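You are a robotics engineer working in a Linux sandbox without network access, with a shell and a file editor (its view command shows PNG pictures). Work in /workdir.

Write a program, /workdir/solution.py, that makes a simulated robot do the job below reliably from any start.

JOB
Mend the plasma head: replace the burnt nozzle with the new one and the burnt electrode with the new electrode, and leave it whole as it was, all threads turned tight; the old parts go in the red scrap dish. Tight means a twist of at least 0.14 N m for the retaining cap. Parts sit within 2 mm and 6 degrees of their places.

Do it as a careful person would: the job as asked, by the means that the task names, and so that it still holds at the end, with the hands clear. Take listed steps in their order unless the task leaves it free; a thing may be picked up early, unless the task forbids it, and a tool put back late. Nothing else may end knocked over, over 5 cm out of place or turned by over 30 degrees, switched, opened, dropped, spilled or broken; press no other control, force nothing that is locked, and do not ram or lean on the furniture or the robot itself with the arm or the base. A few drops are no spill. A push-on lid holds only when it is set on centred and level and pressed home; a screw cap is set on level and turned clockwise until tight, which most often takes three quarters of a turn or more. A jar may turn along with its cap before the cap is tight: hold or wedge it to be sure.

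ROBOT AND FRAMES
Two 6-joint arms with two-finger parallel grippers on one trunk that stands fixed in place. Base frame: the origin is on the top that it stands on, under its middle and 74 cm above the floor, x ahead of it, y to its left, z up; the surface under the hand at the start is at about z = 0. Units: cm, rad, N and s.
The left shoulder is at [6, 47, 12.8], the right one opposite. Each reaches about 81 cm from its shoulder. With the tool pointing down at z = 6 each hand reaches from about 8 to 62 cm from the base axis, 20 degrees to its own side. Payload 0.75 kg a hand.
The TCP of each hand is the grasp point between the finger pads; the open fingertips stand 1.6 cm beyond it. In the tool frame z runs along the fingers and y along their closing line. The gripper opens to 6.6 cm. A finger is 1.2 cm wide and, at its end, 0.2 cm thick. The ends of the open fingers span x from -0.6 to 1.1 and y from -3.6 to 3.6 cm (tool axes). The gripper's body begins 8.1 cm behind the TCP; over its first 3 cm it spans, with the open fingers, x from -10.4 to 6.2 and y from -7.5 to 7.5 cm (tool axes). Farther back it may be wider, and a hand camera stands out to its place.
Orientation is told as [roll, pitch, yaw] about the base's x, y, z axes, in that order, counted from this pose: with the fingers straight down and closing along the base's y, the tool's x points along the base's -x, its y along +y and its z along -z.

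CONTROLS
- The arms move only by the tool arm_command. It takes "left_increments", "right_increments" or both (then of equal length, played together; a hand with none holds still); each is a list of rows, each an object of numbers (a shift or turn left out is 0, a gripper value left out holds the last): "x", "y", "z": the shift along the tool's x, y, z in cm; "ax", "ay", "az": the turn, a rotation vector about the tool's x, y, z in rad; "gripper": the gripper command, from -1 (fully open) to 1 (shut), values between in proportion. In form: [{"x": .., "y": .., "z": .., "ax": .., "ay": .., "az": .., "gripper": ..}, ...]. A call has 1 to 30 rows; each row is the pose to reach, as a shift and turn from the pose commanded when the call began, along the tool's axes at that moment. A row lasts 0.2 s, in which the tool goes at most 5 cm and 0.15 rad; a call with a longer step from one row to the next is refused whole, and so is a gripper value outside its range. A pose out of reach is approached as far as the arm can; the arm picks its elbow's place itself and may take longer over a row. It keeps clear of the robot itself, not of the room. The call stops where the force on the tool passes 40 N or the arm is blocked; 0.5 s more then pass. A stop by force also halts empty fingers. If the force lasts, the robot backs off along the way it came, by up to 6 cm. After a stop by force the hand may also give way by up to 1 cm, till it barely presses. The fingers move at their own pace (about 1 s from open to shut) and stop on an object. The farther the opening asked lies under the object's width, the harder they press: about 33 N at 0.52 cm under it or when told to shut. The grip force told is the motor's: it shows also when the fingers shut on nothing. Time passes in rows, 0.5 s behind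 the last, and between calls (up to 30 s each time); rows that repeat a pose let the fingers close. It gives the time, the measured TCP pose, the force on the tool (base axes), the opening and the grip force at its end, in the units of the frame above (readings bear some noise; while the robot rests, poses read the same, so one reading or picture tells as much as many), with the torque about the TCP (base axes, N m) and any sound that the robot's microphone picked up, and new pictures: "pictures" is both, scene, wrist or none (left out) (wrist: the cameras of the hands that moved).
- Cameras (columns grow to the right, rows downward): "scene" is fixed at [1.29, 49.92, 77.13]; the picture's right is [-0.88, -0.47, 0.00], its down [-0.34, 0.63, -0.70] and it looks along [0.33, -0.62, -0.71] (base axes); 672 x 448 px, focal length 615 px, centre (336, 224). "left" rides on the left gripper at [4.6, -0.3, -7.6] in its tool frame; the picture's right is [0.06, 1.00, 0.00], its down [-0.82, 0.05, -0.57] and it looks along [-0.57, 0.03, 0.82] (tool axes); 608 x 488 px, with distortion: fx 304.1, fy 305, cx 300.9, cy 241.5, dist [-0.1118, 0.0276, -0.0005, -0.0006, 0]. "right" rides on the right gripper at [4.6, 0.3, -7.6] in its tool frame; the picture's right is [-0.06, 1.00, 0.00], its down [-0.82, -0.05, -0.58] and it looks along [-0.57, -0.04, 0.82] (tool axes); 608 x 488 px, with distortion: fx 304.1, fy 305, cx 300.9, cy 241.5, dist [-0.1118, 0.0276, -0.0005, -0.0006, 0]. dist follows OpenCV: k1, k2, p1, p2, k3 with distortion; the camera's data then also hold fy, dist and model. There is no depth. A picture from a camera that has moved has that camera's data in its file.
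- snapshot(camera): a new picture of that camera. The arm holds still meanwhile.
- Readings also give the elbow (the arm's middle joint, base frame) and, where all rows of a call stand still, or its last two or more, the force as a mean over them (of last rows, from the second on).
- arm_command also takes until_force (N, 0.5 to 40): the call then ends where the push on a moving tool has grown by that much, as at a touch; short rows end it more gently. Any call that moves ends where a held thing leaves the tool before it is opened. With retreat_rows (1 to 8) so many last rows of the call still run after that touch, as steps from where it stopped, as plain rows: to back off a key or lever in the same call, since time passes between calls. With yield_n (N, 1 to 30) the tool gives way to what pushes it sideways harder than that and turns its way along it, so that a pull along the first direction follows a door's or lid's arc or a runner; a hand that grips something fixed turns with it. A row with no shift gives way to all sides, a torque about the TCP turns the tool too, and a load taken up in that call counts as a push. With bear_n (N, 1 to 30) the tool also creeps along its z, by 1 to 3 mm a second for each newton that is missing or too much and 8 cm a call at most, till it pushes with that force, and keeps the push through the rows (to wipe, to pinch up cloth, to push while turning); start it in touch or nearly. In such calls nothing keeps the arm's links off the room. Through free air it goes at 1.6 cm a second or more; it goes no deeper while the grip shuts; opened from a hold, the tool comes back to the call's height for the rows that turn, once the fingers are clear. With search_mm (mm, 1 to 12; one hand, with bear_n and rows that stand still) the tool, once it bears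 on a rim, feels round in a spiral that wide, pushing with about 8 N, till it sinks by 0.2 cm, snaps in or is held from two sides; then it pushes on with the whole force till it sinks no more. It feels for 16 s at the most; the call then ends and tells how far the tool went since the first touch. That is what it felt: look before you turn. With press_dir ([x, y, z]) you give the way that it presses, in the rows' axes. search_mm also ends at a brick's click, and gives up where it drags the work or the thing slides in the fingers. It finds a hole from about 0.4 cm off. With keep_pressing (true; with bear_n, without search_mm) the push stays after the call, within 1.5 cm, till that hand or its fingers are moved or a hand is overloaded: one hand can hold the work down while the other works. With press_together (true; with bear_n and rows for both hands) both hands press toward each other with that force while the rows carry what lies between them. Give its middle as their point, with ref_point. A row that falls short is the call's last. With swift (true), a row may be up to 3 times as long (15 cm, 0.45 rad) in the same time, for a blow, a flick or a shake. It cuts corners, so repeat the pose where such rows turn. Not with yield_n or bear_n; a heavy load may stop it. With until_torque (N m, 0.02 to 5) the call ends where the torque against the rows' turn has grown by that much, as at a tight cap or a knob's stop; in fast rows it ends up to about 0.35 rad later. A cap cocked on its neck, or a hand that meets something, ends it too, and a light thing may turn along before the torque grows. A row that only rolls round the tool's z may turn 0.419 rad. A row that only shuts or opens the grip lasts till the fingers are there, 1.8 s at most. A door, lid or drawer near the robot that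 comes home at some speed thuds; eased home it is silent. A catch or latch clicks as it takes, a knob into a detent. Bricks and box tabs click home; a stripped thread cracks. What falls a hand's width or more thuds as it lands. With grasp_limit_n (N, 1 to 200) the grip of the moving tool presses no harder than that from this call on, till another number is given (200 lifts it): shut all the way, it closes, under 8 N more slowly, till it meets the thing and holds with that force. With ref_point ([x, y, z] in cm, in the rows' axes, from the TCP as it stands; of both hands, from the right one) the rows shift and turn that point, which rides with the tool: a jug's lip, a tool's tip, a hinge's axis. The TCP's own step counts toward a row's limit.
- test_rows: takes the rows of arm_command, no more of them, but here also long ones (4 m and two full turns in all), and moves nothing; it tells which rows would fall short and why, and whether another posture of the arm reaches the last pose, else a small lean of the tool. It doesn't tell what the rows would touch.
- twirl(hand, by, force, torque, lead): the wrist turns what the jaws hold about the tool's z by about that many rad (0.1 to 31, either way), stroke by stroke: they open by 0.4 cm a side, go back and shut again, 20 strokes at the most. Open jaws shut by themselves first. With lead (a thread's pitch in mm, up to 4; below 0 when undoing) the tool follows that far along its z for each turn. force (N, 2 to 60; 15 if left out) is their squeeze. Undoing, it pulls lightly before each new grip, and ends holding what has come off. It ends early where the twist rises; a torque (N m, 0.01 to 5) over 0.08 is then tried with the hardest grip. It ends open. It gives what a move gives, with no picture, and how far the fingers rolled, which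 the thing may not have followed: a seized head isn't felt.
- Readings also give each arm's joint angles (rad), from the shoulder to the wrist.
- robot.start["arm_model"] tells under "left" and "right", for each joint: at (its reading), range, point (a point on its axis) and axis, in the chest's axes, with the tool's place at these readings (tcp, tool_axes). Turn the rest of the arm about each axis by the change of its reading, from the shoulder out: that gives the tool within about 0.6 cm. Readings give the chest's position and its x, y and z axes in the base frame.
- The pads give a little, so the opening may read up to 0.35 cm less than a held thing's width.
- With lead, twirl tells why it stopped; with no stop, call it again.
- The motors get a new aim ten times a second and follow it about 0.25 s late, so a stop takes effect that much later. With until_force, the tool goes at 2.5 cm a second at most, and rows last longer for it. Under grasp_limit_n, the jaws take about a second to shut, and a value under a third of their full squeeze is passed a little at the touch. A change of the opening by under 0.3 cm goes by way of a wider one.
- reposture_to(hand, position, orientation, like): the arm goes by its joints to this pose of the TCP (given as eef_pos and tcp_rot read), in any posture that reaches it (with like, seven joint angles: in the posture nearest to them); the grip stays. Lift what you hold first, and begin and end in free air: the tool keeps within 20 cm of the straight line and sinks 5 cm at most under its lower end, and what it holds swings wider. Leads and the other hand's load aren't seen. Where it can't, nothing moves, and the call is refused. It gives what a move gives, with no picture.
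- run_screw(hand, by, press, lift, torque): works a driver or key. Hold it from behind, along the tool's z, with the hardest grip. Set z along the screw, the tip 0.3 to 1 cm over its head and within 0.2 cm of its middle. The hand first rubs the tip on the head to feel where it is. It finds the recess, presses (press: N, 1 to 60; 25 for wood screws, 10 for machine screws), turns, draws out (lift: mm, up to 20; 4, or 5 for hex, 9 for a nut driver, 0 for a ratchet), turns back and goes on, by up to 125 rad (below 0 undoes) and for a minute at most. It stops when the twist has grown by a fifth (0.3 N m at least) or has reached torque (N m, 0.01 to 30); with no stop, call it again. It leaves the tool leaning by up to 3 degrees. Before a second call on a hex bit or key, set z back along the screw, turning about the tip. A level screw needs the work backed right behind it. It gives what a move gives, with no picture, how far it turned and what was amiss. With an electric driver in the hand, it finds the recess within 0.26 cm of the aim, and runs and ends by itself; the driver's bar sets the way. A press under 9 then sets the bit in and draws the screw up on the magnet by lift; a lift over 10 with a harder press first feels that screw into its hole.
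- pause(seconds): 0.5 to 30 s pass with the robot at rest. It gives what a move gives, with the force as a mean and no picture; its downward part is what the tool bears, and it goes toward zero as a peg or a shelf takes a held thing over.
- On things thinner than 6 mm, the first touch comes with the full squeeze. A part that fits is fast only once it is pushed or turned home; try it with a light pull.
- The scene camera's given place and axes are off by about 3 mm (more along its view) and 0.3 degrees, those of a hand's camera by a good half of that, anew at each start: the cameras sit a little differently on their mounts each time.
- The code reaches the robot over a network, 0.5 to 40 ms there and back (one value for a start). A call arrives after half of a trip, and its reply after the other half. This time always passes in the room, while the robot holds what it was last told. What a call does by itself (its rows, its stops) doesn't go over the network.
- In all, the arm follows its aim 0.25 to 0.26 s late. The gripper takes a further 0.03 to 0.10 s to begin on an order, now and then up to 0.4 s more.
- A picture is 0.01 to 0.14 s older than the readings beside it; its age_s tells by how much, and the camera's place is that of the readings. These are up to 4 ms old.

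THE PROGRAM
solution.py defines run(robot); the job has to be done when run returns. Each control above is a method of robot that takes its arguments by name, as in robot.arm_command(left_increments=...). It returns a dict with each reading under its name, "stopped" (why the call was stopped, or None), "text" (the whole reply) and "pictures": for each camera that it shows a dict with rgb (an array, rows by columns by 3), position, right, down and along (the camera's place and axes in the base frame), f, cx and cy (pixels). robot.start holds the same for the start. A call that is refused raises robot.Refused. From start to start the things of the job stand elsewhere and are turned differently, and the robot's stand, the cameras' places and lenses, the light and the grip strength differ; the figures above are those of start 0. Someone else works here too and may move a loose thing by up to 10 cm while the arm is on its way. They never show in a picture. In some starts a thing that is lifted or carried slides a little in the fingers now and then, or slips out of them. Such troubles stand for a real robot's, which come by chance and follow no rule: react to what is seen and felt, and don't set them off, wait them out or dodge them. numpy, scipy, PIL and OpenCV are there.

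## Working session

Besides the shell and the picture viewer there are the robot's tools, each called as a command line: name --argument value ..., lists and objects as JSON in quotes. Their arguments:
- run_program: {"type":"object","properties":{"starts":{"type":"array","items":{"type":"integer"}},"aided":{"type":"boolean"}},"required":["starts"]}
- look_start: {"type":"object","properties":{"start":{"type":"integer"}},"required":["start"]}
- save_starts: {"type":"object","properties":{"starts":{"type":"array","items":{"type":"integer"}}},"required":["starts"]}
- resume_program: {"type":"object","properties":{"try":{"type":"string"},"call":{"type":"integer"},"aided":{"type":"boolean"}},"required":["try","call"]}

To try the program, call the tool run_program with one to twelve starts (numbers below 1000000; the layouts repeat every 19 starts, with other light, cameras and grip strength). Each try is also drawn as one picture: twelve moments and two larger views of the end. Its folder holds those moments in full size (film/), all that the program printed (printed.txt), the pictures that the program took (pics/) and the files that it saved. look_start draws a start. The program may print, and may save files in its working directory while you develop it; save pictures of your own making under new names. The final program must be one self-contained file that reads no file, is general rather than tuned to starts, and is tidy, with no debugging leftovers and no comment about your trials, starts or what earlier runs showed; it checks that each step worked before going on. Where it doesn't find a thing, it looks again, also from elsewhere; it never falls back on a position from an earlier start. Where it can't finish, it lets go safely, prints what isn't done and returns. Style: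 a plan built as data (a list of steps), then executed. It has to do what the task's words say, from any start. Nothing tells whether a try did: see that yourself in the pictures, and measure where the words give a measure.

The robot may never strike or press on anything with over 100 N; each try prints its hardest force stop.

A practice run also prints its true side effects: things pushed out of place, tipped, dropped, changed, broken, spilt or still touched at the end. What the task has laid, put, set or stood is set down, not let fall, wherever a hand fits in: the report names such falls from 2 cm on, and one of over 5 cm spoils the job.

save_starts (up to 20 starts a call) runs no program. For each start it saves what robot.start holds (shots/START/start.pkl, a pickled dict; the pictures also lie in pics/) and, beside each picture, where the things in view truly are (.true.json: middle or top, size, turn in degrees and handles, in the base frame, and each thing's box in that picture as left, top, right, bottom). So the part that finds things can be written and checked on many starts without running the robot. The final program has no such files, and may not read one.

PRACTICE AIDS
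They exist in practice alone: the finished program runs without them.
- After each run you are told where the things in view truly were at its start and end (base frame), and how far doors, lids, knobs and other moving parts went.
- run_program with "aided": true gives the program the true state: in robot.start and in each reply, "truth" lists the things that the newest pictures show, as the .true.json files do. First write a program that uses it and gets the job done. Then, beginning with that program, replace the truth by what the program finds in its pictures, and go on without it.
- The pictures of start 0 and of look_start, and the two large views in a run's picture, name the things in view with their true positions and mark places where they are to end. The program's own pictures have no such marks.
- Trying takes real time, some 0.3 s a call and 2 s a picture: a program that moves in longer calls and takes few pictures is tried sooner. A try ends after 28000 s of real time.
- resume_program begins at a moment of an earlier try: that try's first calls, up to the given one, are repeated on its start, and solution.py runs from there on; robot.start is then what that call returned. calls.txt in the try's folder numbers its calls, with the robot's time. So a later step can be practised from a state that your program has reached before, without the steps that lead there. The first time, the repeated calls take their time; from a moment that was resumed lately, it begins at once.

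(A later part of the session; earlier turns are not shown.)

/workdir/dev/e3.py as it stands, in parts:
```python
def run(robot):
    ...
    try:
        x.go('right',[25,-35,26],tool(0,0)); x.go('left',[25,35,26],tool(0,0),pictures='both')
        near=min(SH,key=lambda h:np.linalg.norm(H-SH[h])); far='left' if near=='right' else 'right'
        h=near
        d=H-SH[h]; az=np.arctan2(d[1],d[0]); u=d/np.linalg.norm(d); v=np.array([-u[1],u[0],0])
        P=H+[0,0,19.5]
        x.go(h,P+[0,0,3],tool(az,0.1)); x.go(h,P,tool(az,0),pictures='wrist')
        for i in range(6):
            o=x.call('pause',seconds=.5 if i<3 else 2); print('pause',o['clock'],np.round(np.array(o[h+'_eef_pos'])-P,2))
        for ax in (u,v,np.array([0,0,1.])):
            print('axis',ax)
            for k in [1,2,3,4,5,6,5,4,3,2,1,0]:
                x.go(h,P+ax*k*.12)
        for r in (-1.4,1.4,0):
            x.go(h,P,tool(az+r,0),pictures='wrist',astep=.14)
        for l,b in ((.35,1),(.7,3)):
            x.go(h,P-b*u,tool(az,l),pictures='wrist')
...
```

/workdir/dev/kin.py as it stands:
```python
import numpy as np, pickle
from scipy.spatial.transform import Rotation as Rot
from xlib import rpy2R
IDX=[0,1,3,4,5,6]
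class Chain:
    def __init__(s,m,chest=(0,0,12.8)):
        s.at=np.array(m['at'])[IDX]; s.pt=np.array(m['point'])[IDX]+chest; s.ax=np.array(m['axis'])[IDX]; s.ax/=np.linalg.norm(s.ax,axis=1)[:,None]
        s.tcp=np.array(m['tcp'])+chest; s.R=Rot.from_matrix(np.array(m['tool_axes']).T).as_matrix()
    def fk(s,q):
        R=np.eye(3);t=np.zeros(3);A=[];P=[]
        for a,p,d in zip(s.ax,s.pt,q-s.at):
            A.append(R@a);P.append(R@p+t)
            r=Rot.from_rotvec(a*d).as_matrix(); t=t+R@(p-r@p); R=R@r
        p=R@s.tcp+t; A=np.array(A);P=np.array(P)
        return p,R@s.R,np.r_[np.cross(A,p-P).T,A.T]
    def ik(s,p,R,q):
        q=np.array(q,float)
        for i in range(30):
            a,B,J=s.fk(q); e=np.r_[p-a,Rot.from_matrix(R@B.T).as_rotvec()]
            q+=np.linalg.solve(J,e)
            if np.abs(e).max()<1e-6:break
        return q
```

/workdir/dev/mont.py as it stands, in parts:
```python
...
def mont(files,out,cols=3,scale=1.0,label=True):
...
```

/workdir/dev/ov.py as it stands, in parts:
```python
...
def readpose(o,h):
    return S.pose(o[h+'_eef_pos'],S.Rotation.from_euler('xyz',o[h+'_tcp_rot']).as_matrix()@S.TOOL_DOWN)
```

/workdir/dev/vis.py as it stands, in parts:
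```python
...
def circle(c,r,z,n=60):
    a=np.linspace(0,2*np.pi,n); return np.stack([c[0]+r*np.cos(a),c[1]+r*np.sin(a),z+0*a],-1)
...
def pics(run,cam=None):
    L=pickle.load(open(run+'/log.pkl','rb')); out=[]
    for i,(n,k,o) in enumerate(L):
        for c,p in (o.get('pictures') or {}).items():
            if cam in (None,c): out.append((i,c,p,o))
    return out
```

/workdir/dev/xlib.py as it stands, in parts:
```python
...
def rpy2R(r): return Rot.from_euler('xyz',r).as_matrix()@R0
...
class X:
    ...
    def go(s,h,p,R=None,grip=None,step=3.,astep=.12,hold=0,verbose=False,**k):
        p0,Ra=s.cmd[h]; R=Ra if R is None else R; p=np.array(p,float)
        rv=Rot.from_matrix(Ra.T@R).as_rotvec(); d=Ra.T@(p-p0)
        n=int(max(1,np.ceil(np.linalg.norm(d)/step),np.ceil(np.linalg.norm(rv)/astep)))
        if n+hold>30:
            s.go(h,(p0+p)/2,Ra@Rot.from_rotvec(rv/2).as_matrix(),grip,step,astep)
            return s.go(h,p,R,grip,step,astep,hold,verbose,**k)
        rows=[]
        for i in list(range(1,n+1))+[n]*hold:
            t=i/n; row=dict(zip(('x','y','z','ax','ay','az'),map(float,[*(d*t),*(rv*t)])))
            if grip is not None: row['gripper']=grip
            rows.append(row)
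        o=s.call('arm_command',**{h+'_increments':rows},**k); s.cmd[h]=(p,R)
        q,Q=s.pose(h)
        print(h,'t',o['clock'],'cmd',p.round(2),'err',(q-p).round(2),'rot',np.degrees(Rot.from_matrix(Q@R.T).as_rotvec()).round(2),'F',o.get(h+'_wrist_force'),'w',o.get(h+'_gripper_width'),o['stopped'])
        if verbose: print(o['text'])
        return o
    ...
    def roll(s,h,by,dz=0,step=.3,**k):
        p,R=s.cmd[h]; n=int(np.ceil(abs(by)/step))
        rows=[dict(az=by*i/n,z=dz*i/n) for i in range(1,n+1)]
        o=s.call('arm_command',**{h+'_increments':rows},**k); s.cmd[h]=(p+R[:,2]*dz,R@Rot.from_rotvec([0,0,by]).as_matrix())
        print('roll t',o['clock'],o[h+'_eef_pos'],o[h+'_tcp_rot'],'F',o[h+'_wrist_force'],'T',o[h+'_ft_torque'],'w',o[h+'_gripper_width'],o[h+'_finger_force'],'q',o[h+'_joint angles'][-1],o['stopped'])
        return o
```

run_program --starts '[2,4,18]' --aided true

```text
start 2: the program ran to its end; ended at 74 s after 62 calls; force stops 0; side effects: none; picture: runs/008_start2/film.png
truly, at the start (base frame, cm): plasma head middle [25.9, 4.6, 5.6], turned -94.0 degrees; new electrode middle [10.7, -10.7, 2.3], turned 169.0 degrees; new nozzle middle [31.3, -21.0, 2.5], turned -85.0 degrees; retaining cap middle [25.9, 4.6, 12.3], turned -94.0 degrees; burnt nozzle middle [25.9, 4.6, 13.9], turned -94.0 degrees; red scrap dish top [25.6, 29.4, 0.4], turned -80.0 degrees; green spares tray middle [33.2, -15.3, 1.2], turned -95.0 degrees; head leaflet middle [56.5, 16.8, 13.3], turned -96.0 degrees; red scrap dish middle [25.6, 29.4, 1.4], turned -80.0 degrees; die spring middle [12.0, 13.0, 1.1], turned -85.0 degrees; die spring middle [10.0, -21.0, 1.1], turned -99.0 degrees
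truly, at the end (base frame, cm): plasma head middle [25.9, 4.6, 5.6], turned -94.0 degrees; new electrode middle [10.7, -10.7, 2.3], turned 169.0 degrees; new nozzle middle [31.3, -21.0, 2.5], turned -85.0 degrees; retaining cap middle [25.9, 4.6, 12.3], turned -94.0 degrees; burnt nozzle middle [25.9, 4.6, 13.9], turned -94.0 degrees; red scrap dish top [25.6, 29.4, 0.4], turned -80.0 degrees; green spares tray middle [33.2, -15.3, 1.2], turned -95.0 degrees; die spring middle [12.0, 13.0, 1.1], turned -85.0 degrees; die spring middle [10.0, -21.0, 1.1], turned -99.0 degrees; red scrap dish middle [25.6, 29.4, 1.4], turned -80.0 degrees; insulating bush middle [22.0, 49.0, 1.3], turned -94.0 degrees; head leaflet middle [56.5, 16.8, 13.3], turned -96.0 degrees
.6 20.1] err [ 0.03 -0.01 -0.9 ] rot [ 1.26  0.15 -0.06] F [1.8, -3.1, 0.6] w 6.59 None
left t 41.3 cmd [25.9   4.6  19.98] err [ 0.03 -0.03 -0.77] rot [ 1.16  0.1  -0.06] F [-0.2, -0.4, -1.4] w 6.59 None
left t 42.0 cmd [25.9   4.6  19.86] err [ 0.06 -0.11 -0.66] rot [ 0.9  -0.02 -0.06] F [4.1, -9.6, 3.7] w 6.59 None
left t 42.8 cmd [25.9   4.6  19.74] err [ 0.08 -0.17 -0.63] rot [ 0.79 -0.07 -0.06] F [5.3, -11.4, 5.0] w 6.59 None
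left t 43.5 cmd [25.9   4.6  19.62] err [ 0.09 -0.19 -0.55] rot [ 0.74 -0.1  -0.06] F [5.7, -11.8, 4.4] w 6.59 None
left t 44.2 cmd [25.9  4.6 19.5] err [ 0.09 -0.19 -0.44] rot [ 0.74 -0.1  -0.06] F [4.6, -10.8, 4.7] w 6.59 None
left t 46.8 cmd [25.9  4.6 19.5] err [ 0.09 -0.04 -0.5 ] rot [ 0.99 -0.01  0.46] F [-1.5, 1.3, -2.5] w 6.59 None
left t 51.3 cmd [25.9  4.6 19.5] err [ 0.08 -0.07 -0.59] rot [ 0.85 -0.07 -0.46] F [2.6, -5.5, 2.3] w 6.59 None
left t 53.9 cmd [25.9  4.6 19.5] err [ 0.09 -0.08 -0.58] rot [ 0.79 -0.07  0.74] F [3.7, -8.1, 2.4] w 6.59 None
left t 55.0 cmd [25.48  5.51 19.5 ] err [ 0.09 -0.19 -0.74] rot [1.41 0.24 0.02] F [5.4, -11.1, 3.5] w 6.59 None
left t 56.1 cmd [24.63  7.32 19.5 ] err [ 0.11 -0.13 -0.52] rot [1.31 0.03 0.03] F [5.1, -8.8, 2.6] w 6.59 None
left t 57.7 cmd [23.78  9.13 25.5 ] err [-0.18  0.32  0.13] rot [-0.25 -0.56 -0.02] F [-3.6, 9.8, -7.1] w 6.59 None
left t 59.0 cmd [23.78  9.13 25.5 ] err [-0.15  0.28  0.18] rot [-0.09 -0.48 -0.02] F [-4.1, 9.9, -7.5] w 6.59 None
left t 60.7 cmd [23.78  9.13 25.5 ] err [-0.13  0.27  0.2 ] rot [-0.04 -0.59 -0.12] F [-2.2, 5.6, -3.0] w 4.97 None
left t 62.2 cmd [23.78  9.13 25.5 ] err [-0.25  0.25  0.2 ] rot [ 0.07 -0.28 -0.09] F [-5.4, 9.7, -6.7] w 3.3 None
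left t 63.8 cmd [23.78  9.13 25.5 ] err [-0.2   0.25  0.22] rot [ 0.12 -0.39 -0.08] F [-3.4, 8.3, -4.3] w 1.69 None
left t 65.5 cmd [23.78  9.13 25.5 ] err [-0.15  0.24  0.23] rot [ 0.17 -0.49 -0.06] F [-1.8, 4.4, -2.4] w 0.0 None
left t 68.1 cmd [25. 35. 26.] err [ 0.12 -0.33 -0.04] rot [-0.4  -0.23 -0.4 ] F [5.9, -4.1, 5.3] w 6.61 None
right t 71.0 cmd [23.74 -1.   23.5 ] err [-0.01 -0.46  0.26] rot [-0.39 -0.21 -0.44] F [-3.1, -8.8, -3.2] w 6.58 None
right t 72.2 cmd [25.54  3.67 19.5 ] err [ 0.04 -0.1   0.76] rot [-0.01 -0.35 -0.01] F [-0.8, -2.2, 3.2] w 6.58 None
right t 73.3 cmd [23.74 -1.   19.5 ] err [ 0.08 -0.01 -0.92] rot [-0.92 -0.15 -0.03] F [-0.3, -2.1, -5.0] w 6.58 None
right t 74.5 cmd [23.02 -2.86 14.5 ] err [ 0.11  0.09 -0.77] rot [-1.39  0.21  0.09] F [2.7, 10.4, -0.7] w 6.58 None

start 4: the program ran to its end; ended at 77 s after 62 calls; force stops 0; side effects: none; picture: runs/008_start4/film.png
truly, at the start (base frame, cm): plasma head middle [33.8, 10.4, 5.6], turned -103.0 degrees; new electrode middle [38.4, -20.7, 2.8], turned 72.0 degrees; new nozzle middle [9.0, -8.3, 2.0], turned -101.0 degrees; retaining cap middle [33.8, 10.4, 12.3], turned -103.0 degrees; burnt nozzle middle [33.8, 10.4, 13.9], turned -103.0 degrees; red scrap dish top [31.6, 27.5, 0.4], turned -99.0 degrees; red scrap dish middle [31.6, 27.5, 1.4], turned -99.0 degrees; green spares tray middle [34.0, -16.2, 1.2], turned -120.0 degrees; die spring middle [12.0, 13.0, 1.1], turned -85.0 degrees; head leaflet middle [60.7, 10.7, 13.3], turned -91.0 degrees; die spring middle [10.0, -21.0, 1.1], turned -99.0 degrees; insulating bush middle [22.0, 49.0, 1.3], turned -94.0 degrees
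truly, at the end (base frame, cm): plasma head middle [33.8, 10.4, 5.6], turned -103.0 degrees; new electrode middle [38.4, -20.7, 2.8], turned 72.0 degrees; new nozzle middle [9.0, -8.3, 2.0], turned -101.0 degrees; retaining cap middle [33.8, 10.4, 12.3], turned -103.0 degrees; burnt nozzle middle [33.8, 10.4, 13.9], turned -103.0 degrees; red scrap dish top [31.6, 27.5, 0.4], turned -99.0 degrees; die spring middle [12.0, 13.0, 1.1], turned -85.0 degrees; green spares tray middle [34.0, -16.2, 1.2], turned -120.0 degrees; red scrap dish middle [31.6, 27.5, 1.4], turned -99.0 degrees; insulating bush middle [22.0, 49.0, 1.3], turned -94.0 degrees; head leaflet middle [60.7, 10.7, 13.3], turned -91.0 degrees; die spring middle [10.0, -21.0, 1.1], turned -99.0 degrees
8 None
left t 42.0 cmd [33.8 10.4 20.1] err [ 0.05 -0.04 -0.58] rot [0.8  0.46 0.01] F [4.3, -6.6, 1.9] w 6.58 None
left t 42.8 cmd [33.8  10.4  19.98] err [ 0.05 -0.06 -0.46] rot [0.8  0.46 0.01] F [8.1, -9.5, 4.1] w 6.58 None
left t 43.5 cmd [33.8  10.4  19.86] err [ 0.06 -0.08 -0.43] rot [0.71 0.39 0.01] F [7.4, -9.6, 4.9] w 6.58 None
left t 44.4 cmd [33.8  10.4  19.74] err [ 0.06 -0.08 -0.57] rot [0.8  0.46 0.01] F [7.1, -10.0, 3.9] w 6.58 None
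left t 45.1 cmd [33.8  10.4  19.62] err [ 0.03 -0.03 -0.56] rot [0.81 0.54 0.01] F [5.8, -8.8, 3.3] w 6.58 None
left t 45.8 cmd [33.8 10.4 19.5] err [ 0.04 -0.04 -0.44] rot [0.76 0.51 0.01] F [4.6, -6.1, 2.9] w 6.58 None
left t 48.6 cmd [33.8 10.4 19.5] err [ 0.04 -0.08 -0.58] rot [0.59 0.39 0.47] F [6.7, -11.3, 5.0] w 6.58 None
left t 53.1 cmd [33.8 10.4 19.5] err [ 0.01 -0.09 -0.59] rot [ 0.61  0.31 -0.62] F [1.2, -2.0, -0.8] w 6.58 None
left t 55.7 cmd [33.8 10.4 19.5] err [ 0.01 -0.05 -0.47] rot [0.69 0.24 0.47] F [-2.2, 4.4, -4.4] w 6.58 None
left t 56.9 cmd [33.2 11.2 19.5] err [ 0.08 -0.14 -0.83] rot [1.19 0.7  0.07] F [7.0, -8.0, 2.4] w 6.58 None
left t 58.0 cmd [31.99 12.79 19.5 ] err [ 0.08 -0.21 -0.63] rot [1.05 0.8  0.01] F [6.5, -7.4, 2.0] w 6.58 None
left t 59.8 cmd [30.78 14.38 25.5 ] err [-0.26  0.28  0.23] rot [-0.32 -0.53  0.04] F [-6.3, 8.6, -7.0] w 6.58 None
left t 61.1 cmd [30.78 14.38 25.5 ] err [-0.26  0.26  0.28] rot [-0.23 -0.46  0.04] F [-6.1, 8.4, -6.9] w 6.58 None
left t 62.7 cmd [30.78 14.38 25.5 ] err [-0.28  0.26  0.25] rot [-0.03 -0.24 -0.03] F [-6.6, 8.8, -6.8] w 4.98 None
left t 64.3 cmd [30.78 14.38 25.5 ] err [-0.28  0.23  0.28] rot [-0.06 -0.4  -0.07] F [-6.0, 8.2, -5.6] w 3.28 None
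left t 66.0 cmd [30.78 14.38 25.5 ] err [-0.28  0.19  0.24] rot [-0.06 -0.4  -0.07] F [-1.5, 1.1, 0.3] w 1.7 None
left t 67.6 cmd [30.78 14.38 25.5 ] err [-0.27  0.19  0.23] rot [-0.06 -0.4  -0.07] F [-1.8, 1.2, 0.4] w 0.0 None
left t 69.9 cmd [25. 35. 26.] err [ 0.08 -0.13 -0.02] rot [-0.4   0.   -0.17] F [6.4, -5.2, 3.6] w 6.6 None
right t 73.4 cmd [31.18  5.   23.5 ] err [-0.09 -0.27  0.21] rot [-0.06 -0.13 -0.37] F [-6.6, -12.9, -3.6] w 6.62 None
right t 74.6 cmd [33.36  9.5  19.5 ] err [-0.18  0.05  0.8 ] rot [ 0.35 -0.07  0.09] F [-1.4, -2.2, 2.5] w 6.62 None
right t 75.7 cmd [31.18  5.   19.5 ] err [-0.06  0.   -0.43] rot [-0.3   0.03  0.08] F [-4.5, -10.5, -5.7] w 6.62 None
right t 76.9 cmd [30.31  3.2  14.5 ] err [ 0.04  0.17 -1.14] rot [-1.56  0.85  0.09] F [5.6, 12.7, -0.1] w 6.62 None

start 18: the program ran to its end; ended at 74 s after 62 calls; force stops 0; side effects: none; picture: runs/008_start18/film.png
truly, at the start (base frame, cm): plasma head middle [21.9, 7.1, 5.6], turned -74.0 degrees; new electrode middle [32.1, -13.0, 2.8], turned 67.0 degrees; new nozzle middle [27.4, -27.7, 2.0], turned 169.0 degrees; retaining cap middle [21.9, 7.1, 12.3], turned -74.0 degrees; burnt nozzle middle [21.9, 7.1, 13.9], turned -74.0 degrees; red scrap dish top [27.3, 30.0, 0.4], turned -81.0 degrees; green spares tray middle [26.9, -17.2, 1.2], turned -86.0 degrees; red scrap dish middle [27.3, 30.0, 1.4], turned -81.0 degrees; die spring middle [12.0, 13.0, 1.1], turned -85.0 degrees; head leaflet middle [61.0, 18.7, 13.3], turned -87.0 degrees; die spring middle [10.0, -21.0, 1.1], turned -99.0 degrees; insulating bush middle [22.0, 49.0, 1.3], turned -94.0 degrees
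truly, at the end (base frame, cm): plasma head middle [21.9, 7.1, 5.6], turned -74.0 degrees; new electrode middle [32.1, -13.0, 2.8], turned 67.0 degrees; new nozzle middle [27.4, -27.7, 2.0], turned 169.0 degrees; retaining cap middle [21.9, 7.1, 12.3], turned -74.0 degrees; burnt nozzle middle [21.9, 7.1, 13.9], turned -74.0 degrees; red scrap dish top [27.3, 30.0, 0.4], turned -81.0 degrees; die spring middle [12.0, 13.0, 1.1], turned -85.0 degrees; green spares tray middle [26.9, -17.2, 1.2], turned -86.0 degrees; red scrap dish middle [27.3, 30.0, 1.4], turned -81.0 degrees; die spring middle [10.0, -21.0, 1.1], turned -99.0 degrees; insulating bush middle [22.0, 49.0, 1.3], turned -94.0 degrees; head leaflet middle [61.0, 18.7, 13.3], turned -87.0 degrees
cmd [21.9  7.1 20.1] err [ 0.05 -0.01 -0.57] rot [ 0.83  0.08 -0.2 ] F [-2.1, 4.1, -4.5] w 6.58 None
left t 41.1 cmd [21.9   7.1  19.98] err [ 0.05 -0.02 -0.43] rot [ 0.7   0.09 -0.25] F [2.6, -5.4, 2.7] w 6.58 None
left t 41.8 cmd [21.9   7.1  19.86] err [ 0.07 -0.07 -0.31] rot [ 0.6   0.05 -0.25] F [3.4, -8.0, 4.2] w 6.58 None
left t 42.5 cmd [21.9   7.1  19.74] err [ 0.08 -0.07 -0.23] rot [ 0.54  0.03 -0.14] F [3.6, -8.0, 4.5] w 6.58 None
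left t 43.2 cmd [21.9   7.1  19.62] err [ 0.1  -0.11 -0.14] rot [ 0.44 -0.01 -0.14] F [3.6, -7.4, 4.5] w 6.58 None
left t 43.9 cmd [21.9  7.1 19.5] err [ 0.06 -0.06 -0.29] rot [ 0.54  0.03 -0.14] F [4.0, -8.1, 4.6] w 6.58 None
left t 46.5 cmd [21.9  7.1 19.5] err [ 0.05 -0.04 -0.29] rot [ 0.62 -0.02  0.49] F [0.2, -3.4, 1.4] w 6.58 None
left t 51.0 cmd [21.9  7.1 19.5] err [ 0.06 -0.03 -0.27] rot [ 0.55 -0.12 -0.31] F [0.3, -1.5, 0.1] w 6.58 None
left t 53.5 cmd [21.9  7.1 19.5] err [ 0.07 -0.06 -0.28] rot [ 0.44 -0.01  0.38] F [0.8, -2.8, 0.0] w 6.58 None
left t 54.6 cmd [21.53  8.03 19.5 ] err [ 0.06 -0.24 -0.63] rot [1.42 0.16 0.22] F [3.7, -9.7, 1.3] w 6.58 None
left t 55.7 cmd [20.79  9.89 19.5 ] err [-0.06 -0.16 -0.41] rot [1.4  0.03 0.26] F [2.8, -9.5, 1.7] w 6.58 None
left t 57.3 cmd [20.05 11.74 25.5 ] err [-0.09  0.25  0.24] rot [-0.63 -0.44  0.17] F [-2.7, 9.0, -5.1] w 6.58 None
left t 58.6 cmd [20.05 11.74 25.5 ] err [-0.12  0.21  0.31] rot [-0.43 -0.48  0.12] F [-4.0, 9.0, -5.7] w 6.58 None
left t 60.1 cmd [20.05 11.74 25.5 ] err [-0.12  0.2   0.32] rot [-0.47 -0.37  0.11] F [-2.6, 5.7, -3.8] w 5.02 None
left t 61.6 cmd [20.05 11.74 25.5 ] err [-0.12  0.19  0.34] rot [-0.47 -0.37  0.11] F [-2.8, 6.3, -4.3] w 3.3 None
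left t 63.2 cmd [20.05 11.74 25.5 ] err [-0.13  0.18  0.35] rot [-0.38 -0.58  0.13] F [-2.8, 7.2, -3.7] w 1.71 None
left t 64.7 cmd [20.05 11.74 25.5 ] err [-0.14  0.16  0.36] rot [-0.43 -0.48  0.12] F [-3.1, 6.9, -4.9] w 0.01 None
left t 67.2 cmd [25. 35. 26.] err [ 0.15 -0.26 -0.05] rot [-0.29  0.23 -0.4 ] F [6.0, -3.2, 3.3] w 6.6 None
right t 70.3 cmd [20.21  1.34 23.5 ] err [ 0.05 -0.61  0.27] rot [-0.32 -0.05 -0.61] F [-2.5, -9.6, -3.3] w 6.6 None
right t 71.5 cmd [21.62  6.14 19.5 ] err [-0.06 -0.24  0.85] rot [ 0.6  -0.61 -0.05] F [0.5, 2.1, 4.7] w 6.6 None
right t 72.6 cmd [20.21  1.34 19.5 ] err [ 0.07 -0.15 -0.73] rot [-0.67 -0.45 -0.35] F [-0.5, -4.7, -5.0] w 6.6 None
right t 73.8 cmd [19.64 -0.58 14.5 ] err [ 0.13  0.1  -0.9 ] rot [-1.45 -0.06 -0.13] F [3.3, 10.2, -0.9] w 6.6 None
```

```bash
cd /workdir; ls runs
```

```text
002_start0
003_start0
004_start0
005_start0
006_start0
007_start0
008_start18
008_start2
008_start4
```

```bash
cd /workdir && cat > dev/t.py <<'E'
import pickle,numpy as np
from kin import *; from xlib import *
import matplotlib; matplotlib.use('Agg'); import matplotlib.pyplot as plt
fig,ax=plt.subplots(6,3,figsize=(18,13))
for c,r in enumerate((2,4,18)):
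    L=pickle.load(open(f'runs/008_start{r}/log.pkl','rb')); s=L[0][2]; h='left'
    ch=Chain(s['arm_model'][h]); p=np.array(s[h+'_eef_pos']); R=rpy2R(s[h+'_tcp_rot'])
    Q=[];C=[];T=[]
    for n,k,o in L[1:]:
        if h+'_increments' in k:
            w=k[h+'_increments'][-1]; p=p+R@[w['x'],w['y'],w['z']]; R=R@Rot.from_rotvec([w['ax'],w['ay'],w['az']]).as_matrix()
        q=np.array(o[h+'_joint angles'])[IDX]
        Q.append(ch.ik(np.array(o[h+'_eef_pos']),rpy2R(o[h+'_tcp_rot']),q)); C.append(ch.ik(p,R,q)); T.append(o['clock'])
    Q,C=np.array(Q)[3:46],np.array(C)[3:46];T=T[3:46]
    for j in range(6):
        ax[j,c].plot(T,1e3*(C[:,j]-C[0,j]),'.-'); ax[j,c].plot(T,1e3*(Q[:,j]-C[0,j]),'.-'); ax[j,c].grid()
plt.tight_layout(); plt.savefig('view/a.png',dpi=80)
E
PYTHONPATH=dev python3 dev/t.py; head -16 runs/008_start2/printed.txt
```

```text
right t 2.1 cmd [ 25. -35.  26.] err [0.06 0.31 0.06] rot [ 0.29  0.11 -0.06] F [5.4, 4.7, 3.2] w 6.58 None
left t 4.3 cmd [25. 35. 26.] err [ 0.18 -0.34  0.  ] rot [-0.23 -0.23 -0.12] F [6.0, -4.4, 4.1] w 6.59 None
left t 7.0 cmd [25.9  4.6 22.5] err [0.07 0.2  0.04] rot [-0.14 -0.38  0.6 ] F [-6.0, 12.5, -6.7] w 6.59 None
left t 7.7 cmd [25.9  4.6 19.5] err [0.07 0.01 0.13] rot [-0.14 -0.38  0.23] F [-6.8, 13.4, -7.5] w 6.59 None
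pause 8.7 [ 0.07 -0.01  0.09]
pause 9.8 [ 0.07 -0.03  0.11]
pause 10.8 [ 0.07 -0.04  0.1 ]
pause 13.3 [ 0.08 -0.05  0.09]
pause 15.8 [ 0.08 -0.07  0.07]
pause 18.3 [ 0.08 -0.08  0.05]
axis [ 0.42487143 -0.9052537   0.        ]
left t 19.0 cmd [25.95  4.49 19.5 ] err [0.02 0.03 0.05] rot [-0.14 -0.38  0.17] F [-3.5, 7.2, -2.2] w 6.59 None
left t 19.7 cmd [26.    4.38 19.5 ] err [-0.02  0.04  0.03] rot [-0.14 -0.38  0.17] F [-6.3, 12.7, -7.0] w 6.59 None
left t 20.4 cmd [26.05  4.27 19.5 ] err [-0.06  0.13  0.05] rot [-0.14 -0.38  0.17] F [-6.6, 14.0, -6.1] w 6.59 None
left t 21.2 cmd [26.1   4.17 19.5 ] err [-0.06  0.15  0.07] rot [-0.03 -0.33  0.17] F [-6.2, 13.6, -6.5] w 6.59 None
left t 21.9 cmd [26.15  4.06 19.5 ] err [-0.02  0.07  0.06] rot [-0.03 -0.33  0.17] F [-6.5, 14.3, -7.0] w 6.59 NoneTraceback (most recent call last):
  File "/workdir/dev/t.py", line 2, in <module>
    from kin import *; from xlib import *
    ^^^^^^^^^^^^^^^^^
  File "/workdir/dev/kin.py", line 3, in <module>
    from xlib import rpy2R
  File "/workdir/dev/xlib.py", line 1, in <module>
    import numpy as np, pickle, cv2, time, os
ModuleNotFoundError: No module named 'cv2'
```

```bash
cd /workdir && python3 dev/t.py 2>&1 | tail -3
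```

```text
    import matplotlib; matplotlib.use('Agg'); import matplotlib.pyplot as plt
    ^^^^^^^^^^^^^^^^^
ModuleNotFoundError: No module named 'matplotlib'
```

```bash
cd /workdir && cat > dev/plot.py <<'E'
import numpy as np, cv2
COL=[(200,60,0),(0,100,255),(0,150,0),(150,0,150),(0,0,0),(150,150,0)]
def panel(series,w=560,h=190,title='',lines=True):
    im=np.full((h,w,3),255,np.uint8)
    X=np.concatenate([np.asarray(s[0],float) for s in series]);Y=np.concatenate([np.asarray(s[1],float) for s in series])
    x0,x1,y0,y1=X.min(),X.max()+1e-9,Y.min(),Y.max()+1e-9
    f=lambda x,y:(int(45+(x-x0)/(x1-x0)*(w-55)),int(h-18-(y-y0)/(y1-y0)*(h-32)))
    for y in np.linspace(y0,y1,5):
        cv2.line(im,f(x0,y),f(x1,y),(220,220,220)); cv2.putText(im,'%.3g'%y,(0,f(x0,y)[1]+4),0,.35,(0,0,0))
    for x in np.linspace(x0,x1,6): cv2.putText(im,'%.3g'%x,(f(x,y0)[0]-10,h-3),0,.35,(0,0,0))
    for k,(xs,ys) in enumerate(series):
        P=[f(a,b) for a,b in zip(xs,ys)]
        for p in P: cv2.circle(im,p,2,COL[k%6],-1)
        if lines: cv2.polylines(im,[np.int32(P)],False,COL[k%6],1,cv2.LINE_AA)
    cv2.putText(im,title,(50,11),0,.4,(0,0,0))
    return im
E
python3 - <<'E'
import re
s=open('/workdir/dev/t.py').read()
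s=s.replace("import matplotlib; matplotlib.use('Agg'); import matplotlib.pyplot as plt\nfig,ax=plt.subplots(6,3,figsize=(18,13))","from plot import panel; from mont import mont; P={}")
s=re.sub(r"        ax\[j,c\].*","        P[j,c]=panel([(T,1e3*(C[:,j]-C[0,j])),(T,1e3*(Q[:,j]-C[0,j]))],title='j%d mrad'%j)",s)
s=re.sub(r"plt.tight.*","mont([P[j,c] for j in range(6) for c in range(3)],'view/a.png',3)",s)
open('/workdir/dev/t.py','w').write(s)
E
python3 dev/t.py
```

```text
(no output)
```

View /workdir/view/a.png

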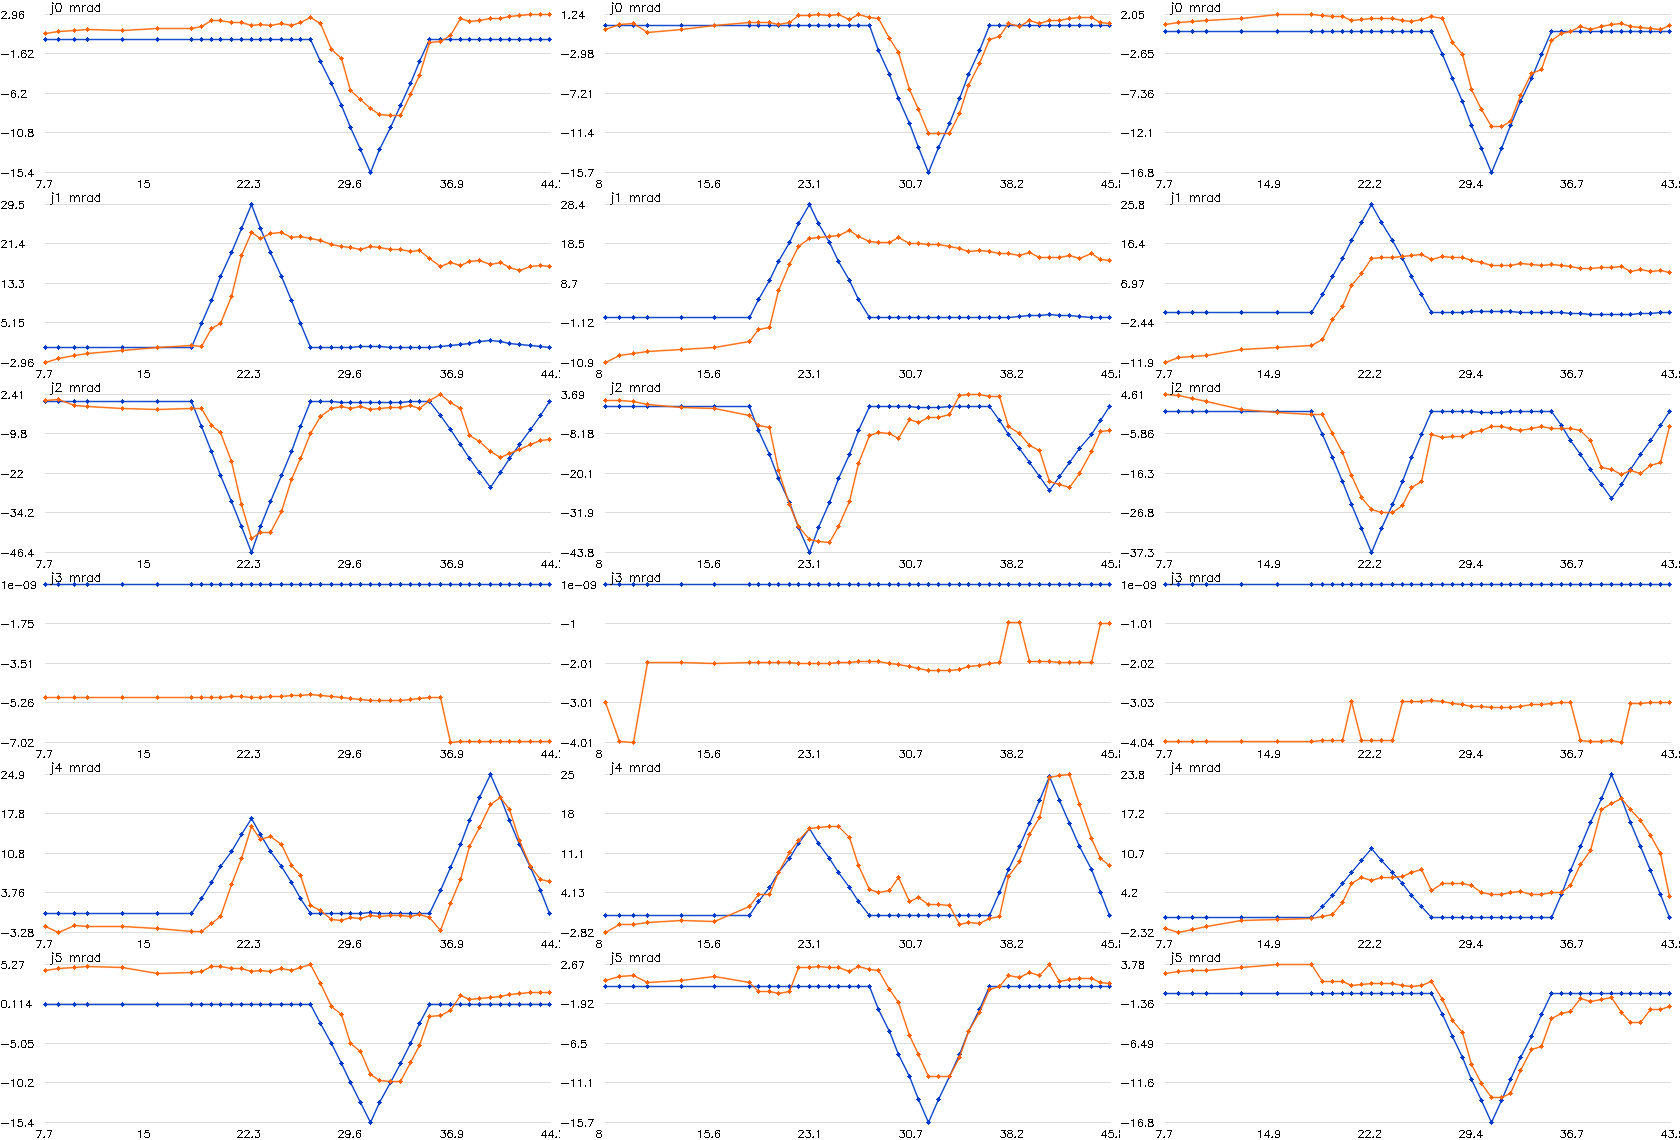

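```bash
cd /workdir && cat > dev/t.py <<'E'
import pickle,numpy as np,glob
from kin import *; from xlib import *
from plot import panel; from mont import mont
rec=[]
for ri,r in enumerate(['002_start0','008_start2','008_start4','008_start18']):
    L=pickle.load(open(f'runs/{r}/log.pkl','rb')); s=L[0][2]
    for h in('left','right'):
        ch=Chain(s['arm_model'][h]); p=np.array(s[h+'_eef_pos']); R=rpy2R(s[h+'_tcp_rot']); qp=np.array(s[h+'_joint angles'])[IDX]
        for n,k,o in L[1:]:
            if h+'_increments' not in k: continue
            f=lambda w:(p+R@[w.get(a,0) for a in 'xyz'],R@Rot.from_rotvec([w.get(a,0) for a in('ax','ay','az')]).as_matrix())
            rows=k[h+'_increments']; pe,Re=f(rows[-1]); pb,Rb=f(rows[-2]) if len(rows)>1 else (p,R)
            p,R=pe,Re
            q=np.array(o[h+'_joint angles'])[IDX]
            Q=ch.ik(np.array(o[h+'_eef_pos']),rpy2R(o[h+'_tcp_rot']),q); C=ch.ik(p,R,q); B=ch.ik(pb,Rb,q)
            if o['stopped']: break
            reach=np.hypot(p[0]-6,abs(p[1]-(47 if h=='left' else -47)))
            rec.append((ri,h=='left',reach,C-Q,Q-qp,C-B)); qp=Q
P=[]
for j in range(6):
    S=[]
    for ri in range(4):
        a=[(np.clip(r[5][j]*1e3,-100,100),r[3][j]*1e3) for r in rec if r[0]==ri and abs(r[4][j])>.003 and r[4][j]*r[5][j]>0]
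        if a:S.append(np.array(a).T)
    P.append(panel(S,w=800,h=330,title='j%d lag vs last row step'%j,lines=False))
mont(P,'view/a.png',2)
E
python3 dev/t.py
```

```text
Traceback (most recent call last):
  File "/workdir/dev/t.py", line 14, in <module>
    q=np.array(o[h+'_joint angles'])[IDX]
               ~^^^^^^^^^^^^^^^^^^^
KeyError: 'right_joint angles'
```

View /workdir/view/a.png

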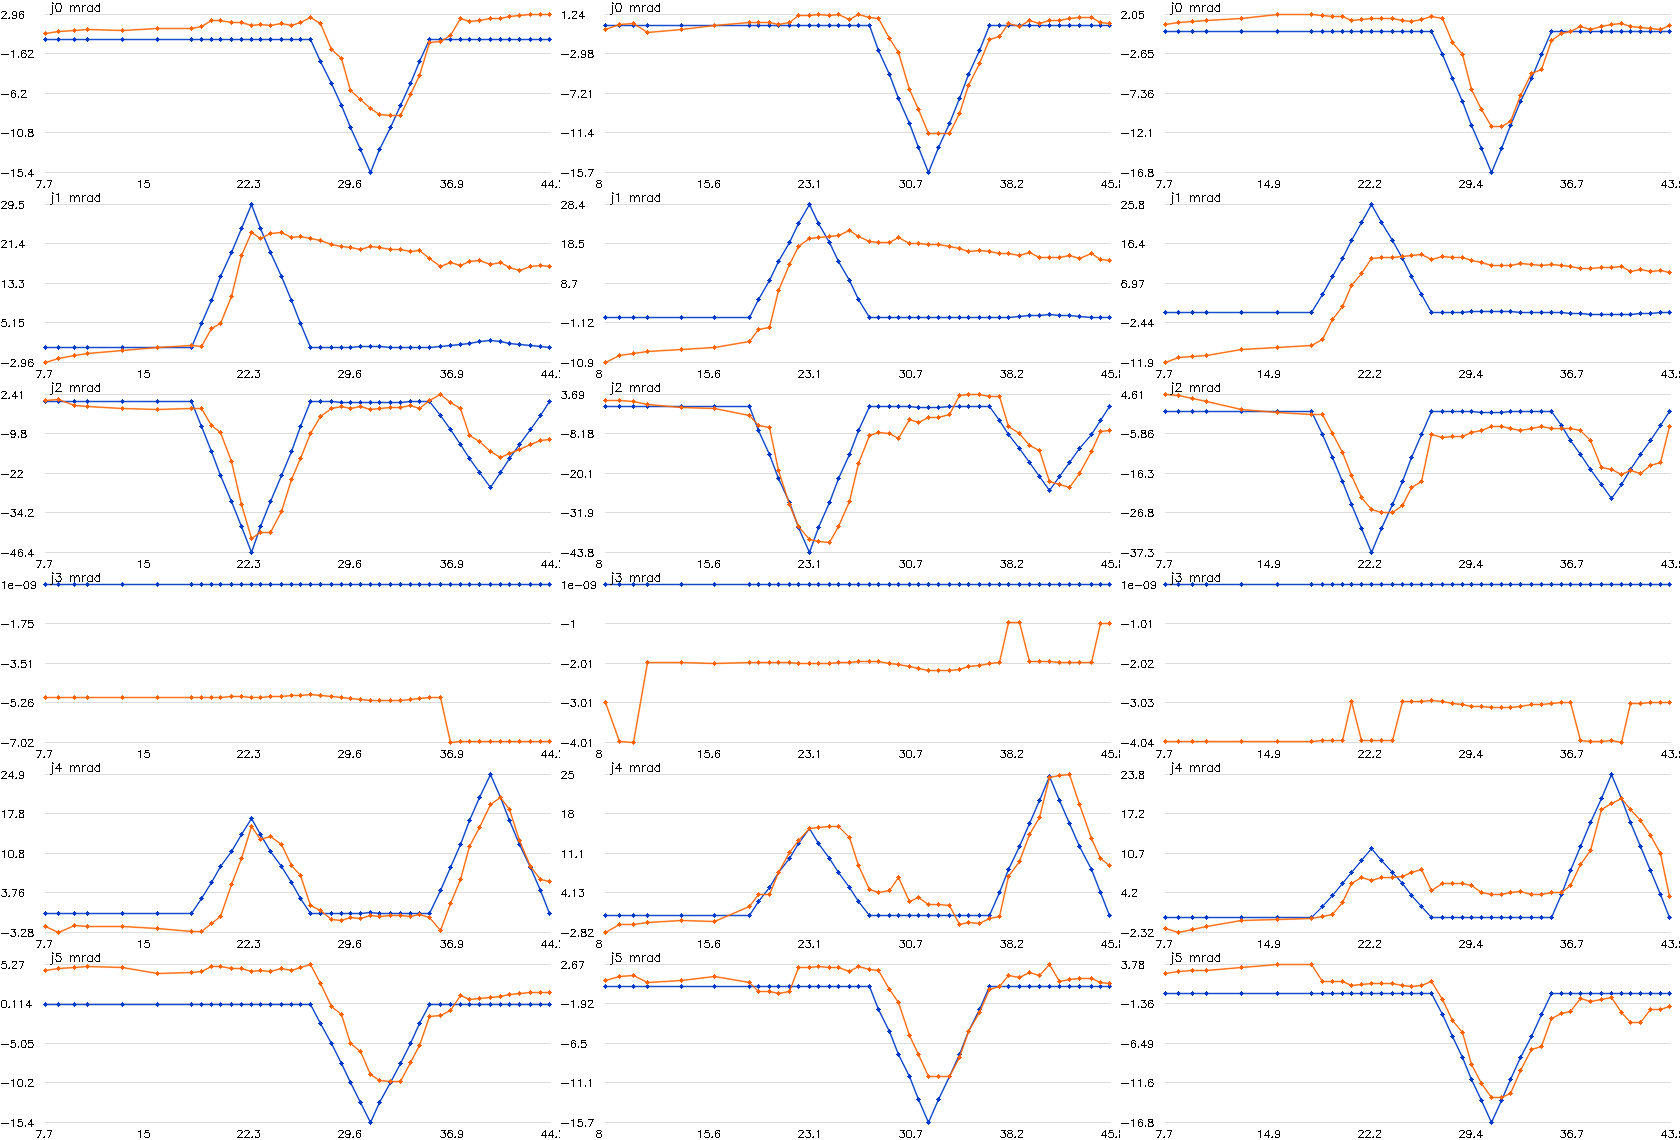

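```bash
cd /workdir && sed -i "s/if h+'_increments' not in k: continue/if h+'_increments' not in k or n!='arm_command': continue/" dev/t.py && python3 dev/t.py && echo ok
```

```text
ok
```

View /workdir/view/a.png

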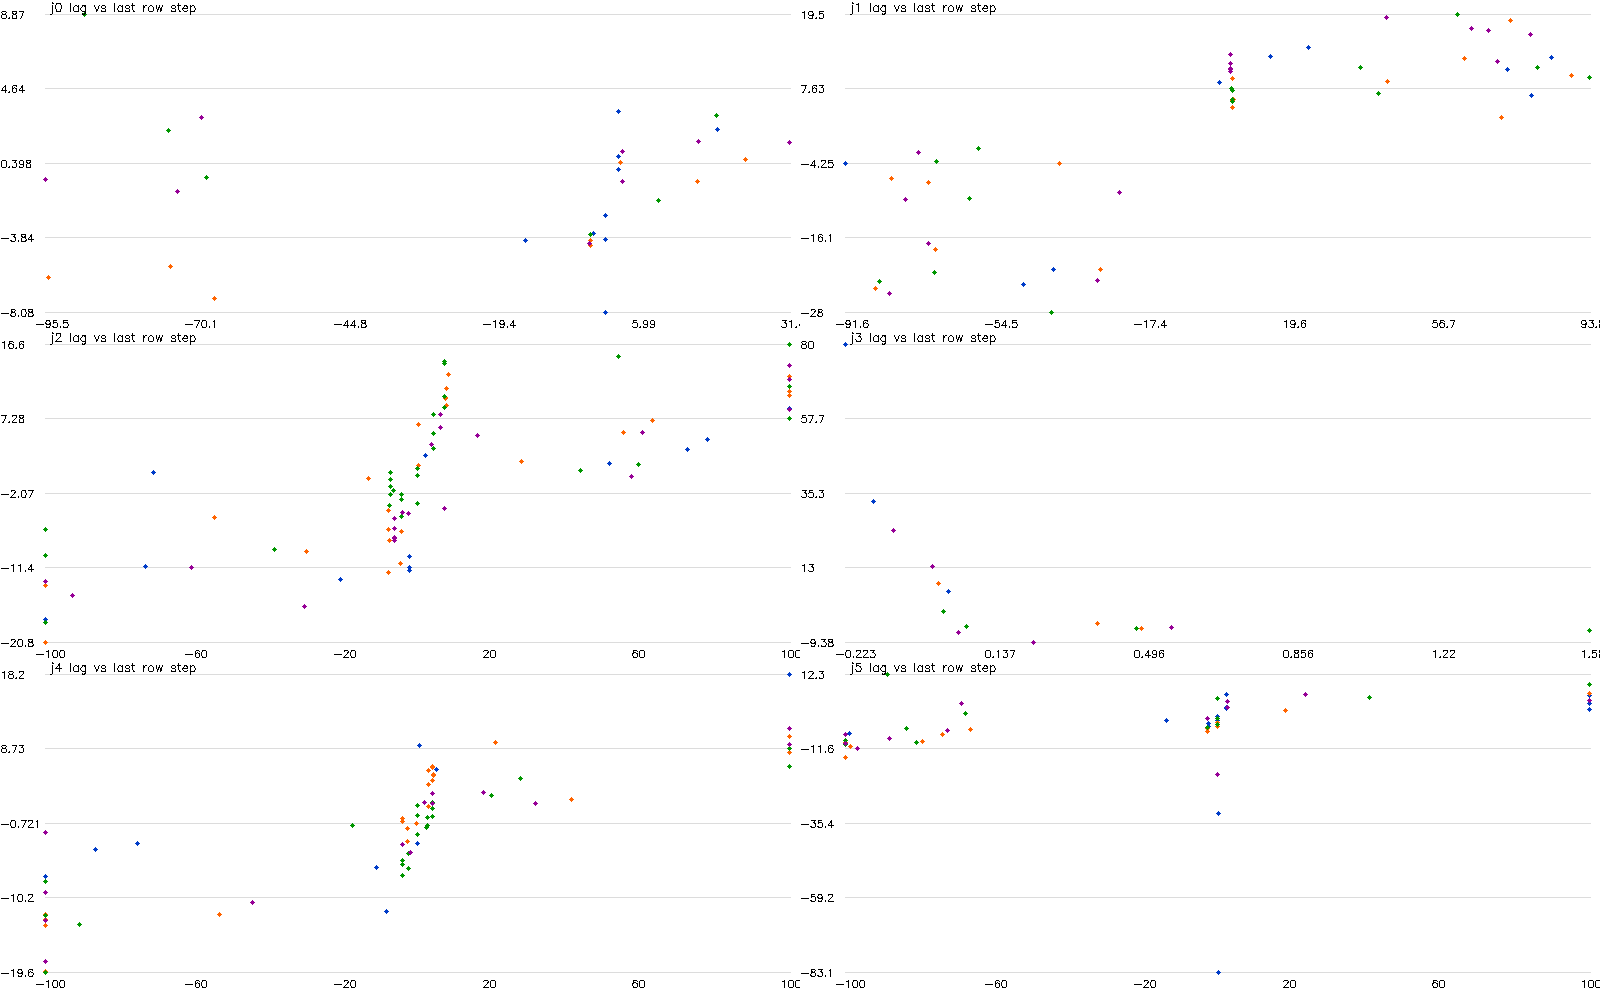

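```bash
cd /workdir && cat > dev/t.py <<'E'
from vis import *; from mont import mont
ims=[]
for i,c,p,o in pics('runs/008_start18','left'):
    print(i,o['left_gripper_width'],p['f'],p['fy'],p['cx'],p['cy'],p.get('age_s'))
P=pics('runs/008_start18','left')
for k in (-5,-3,-2,-1):
    im=P[k][2]['rgb'][130:,:,::-1]; im=(255*(im/255.)**.55).astype('uint8'); im=cv2.resize(im,None,fx=1.6,fy=1.6,interpolation=cv2.INTER_CUBIC)
    for x in range(0,608,50): cv2.putText(im,str(x),(int(x*1.6),10),0,.35,(0,0,255)); cv2.line(im,(int(x*1.6),0),(int(x*1.6),5),(0,0,255))
    for y in range(150,488,50): cv2.putText(im,str(y),(6,int((y-130)*1.6)),0,.35,(0,0,255)); cv2.line(im,(0,int((y-130)*1.6)),(5,int((y-130)*1.6)),(0,0,255))
    ims.append(im)
mont(ims,'view/a.png',2)
E
python3 dev/t.py
```

```text
0 6.58 304.1 305.0 300.9 241.5 0.099
2 6.58 304.1 305.0 300.9 241.5 0.089
4 6.58 304.1 305.0 300.9 241.5 0.096
47 6.58 304.1 305.0 300.9 241.5 0.079
48 6.58 304.1 305.0 300.9 241.5 0.085
49 6.58 304.1 305.0 300.9 241.5 0.108
50 6.58 304.1 305.0 300.9 241.5 0.091
51 6.58 304.1 305.0 300.9 241.5 0.074
52 6.58 304.1 305.0 300.9 241.5 0.09
53 6.58 304.1 305.0 300.9 241.5 0.093
54 5.02 304.1 305.0 300.9 241.5 0.075
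55 3.3 304.1 305.0 300.9 241.5 0.1
56 1.71 304.1 305.0 300.9 241.5 0.082
57 0.01 304.1 305.0 300.9 241.5 0.085
```

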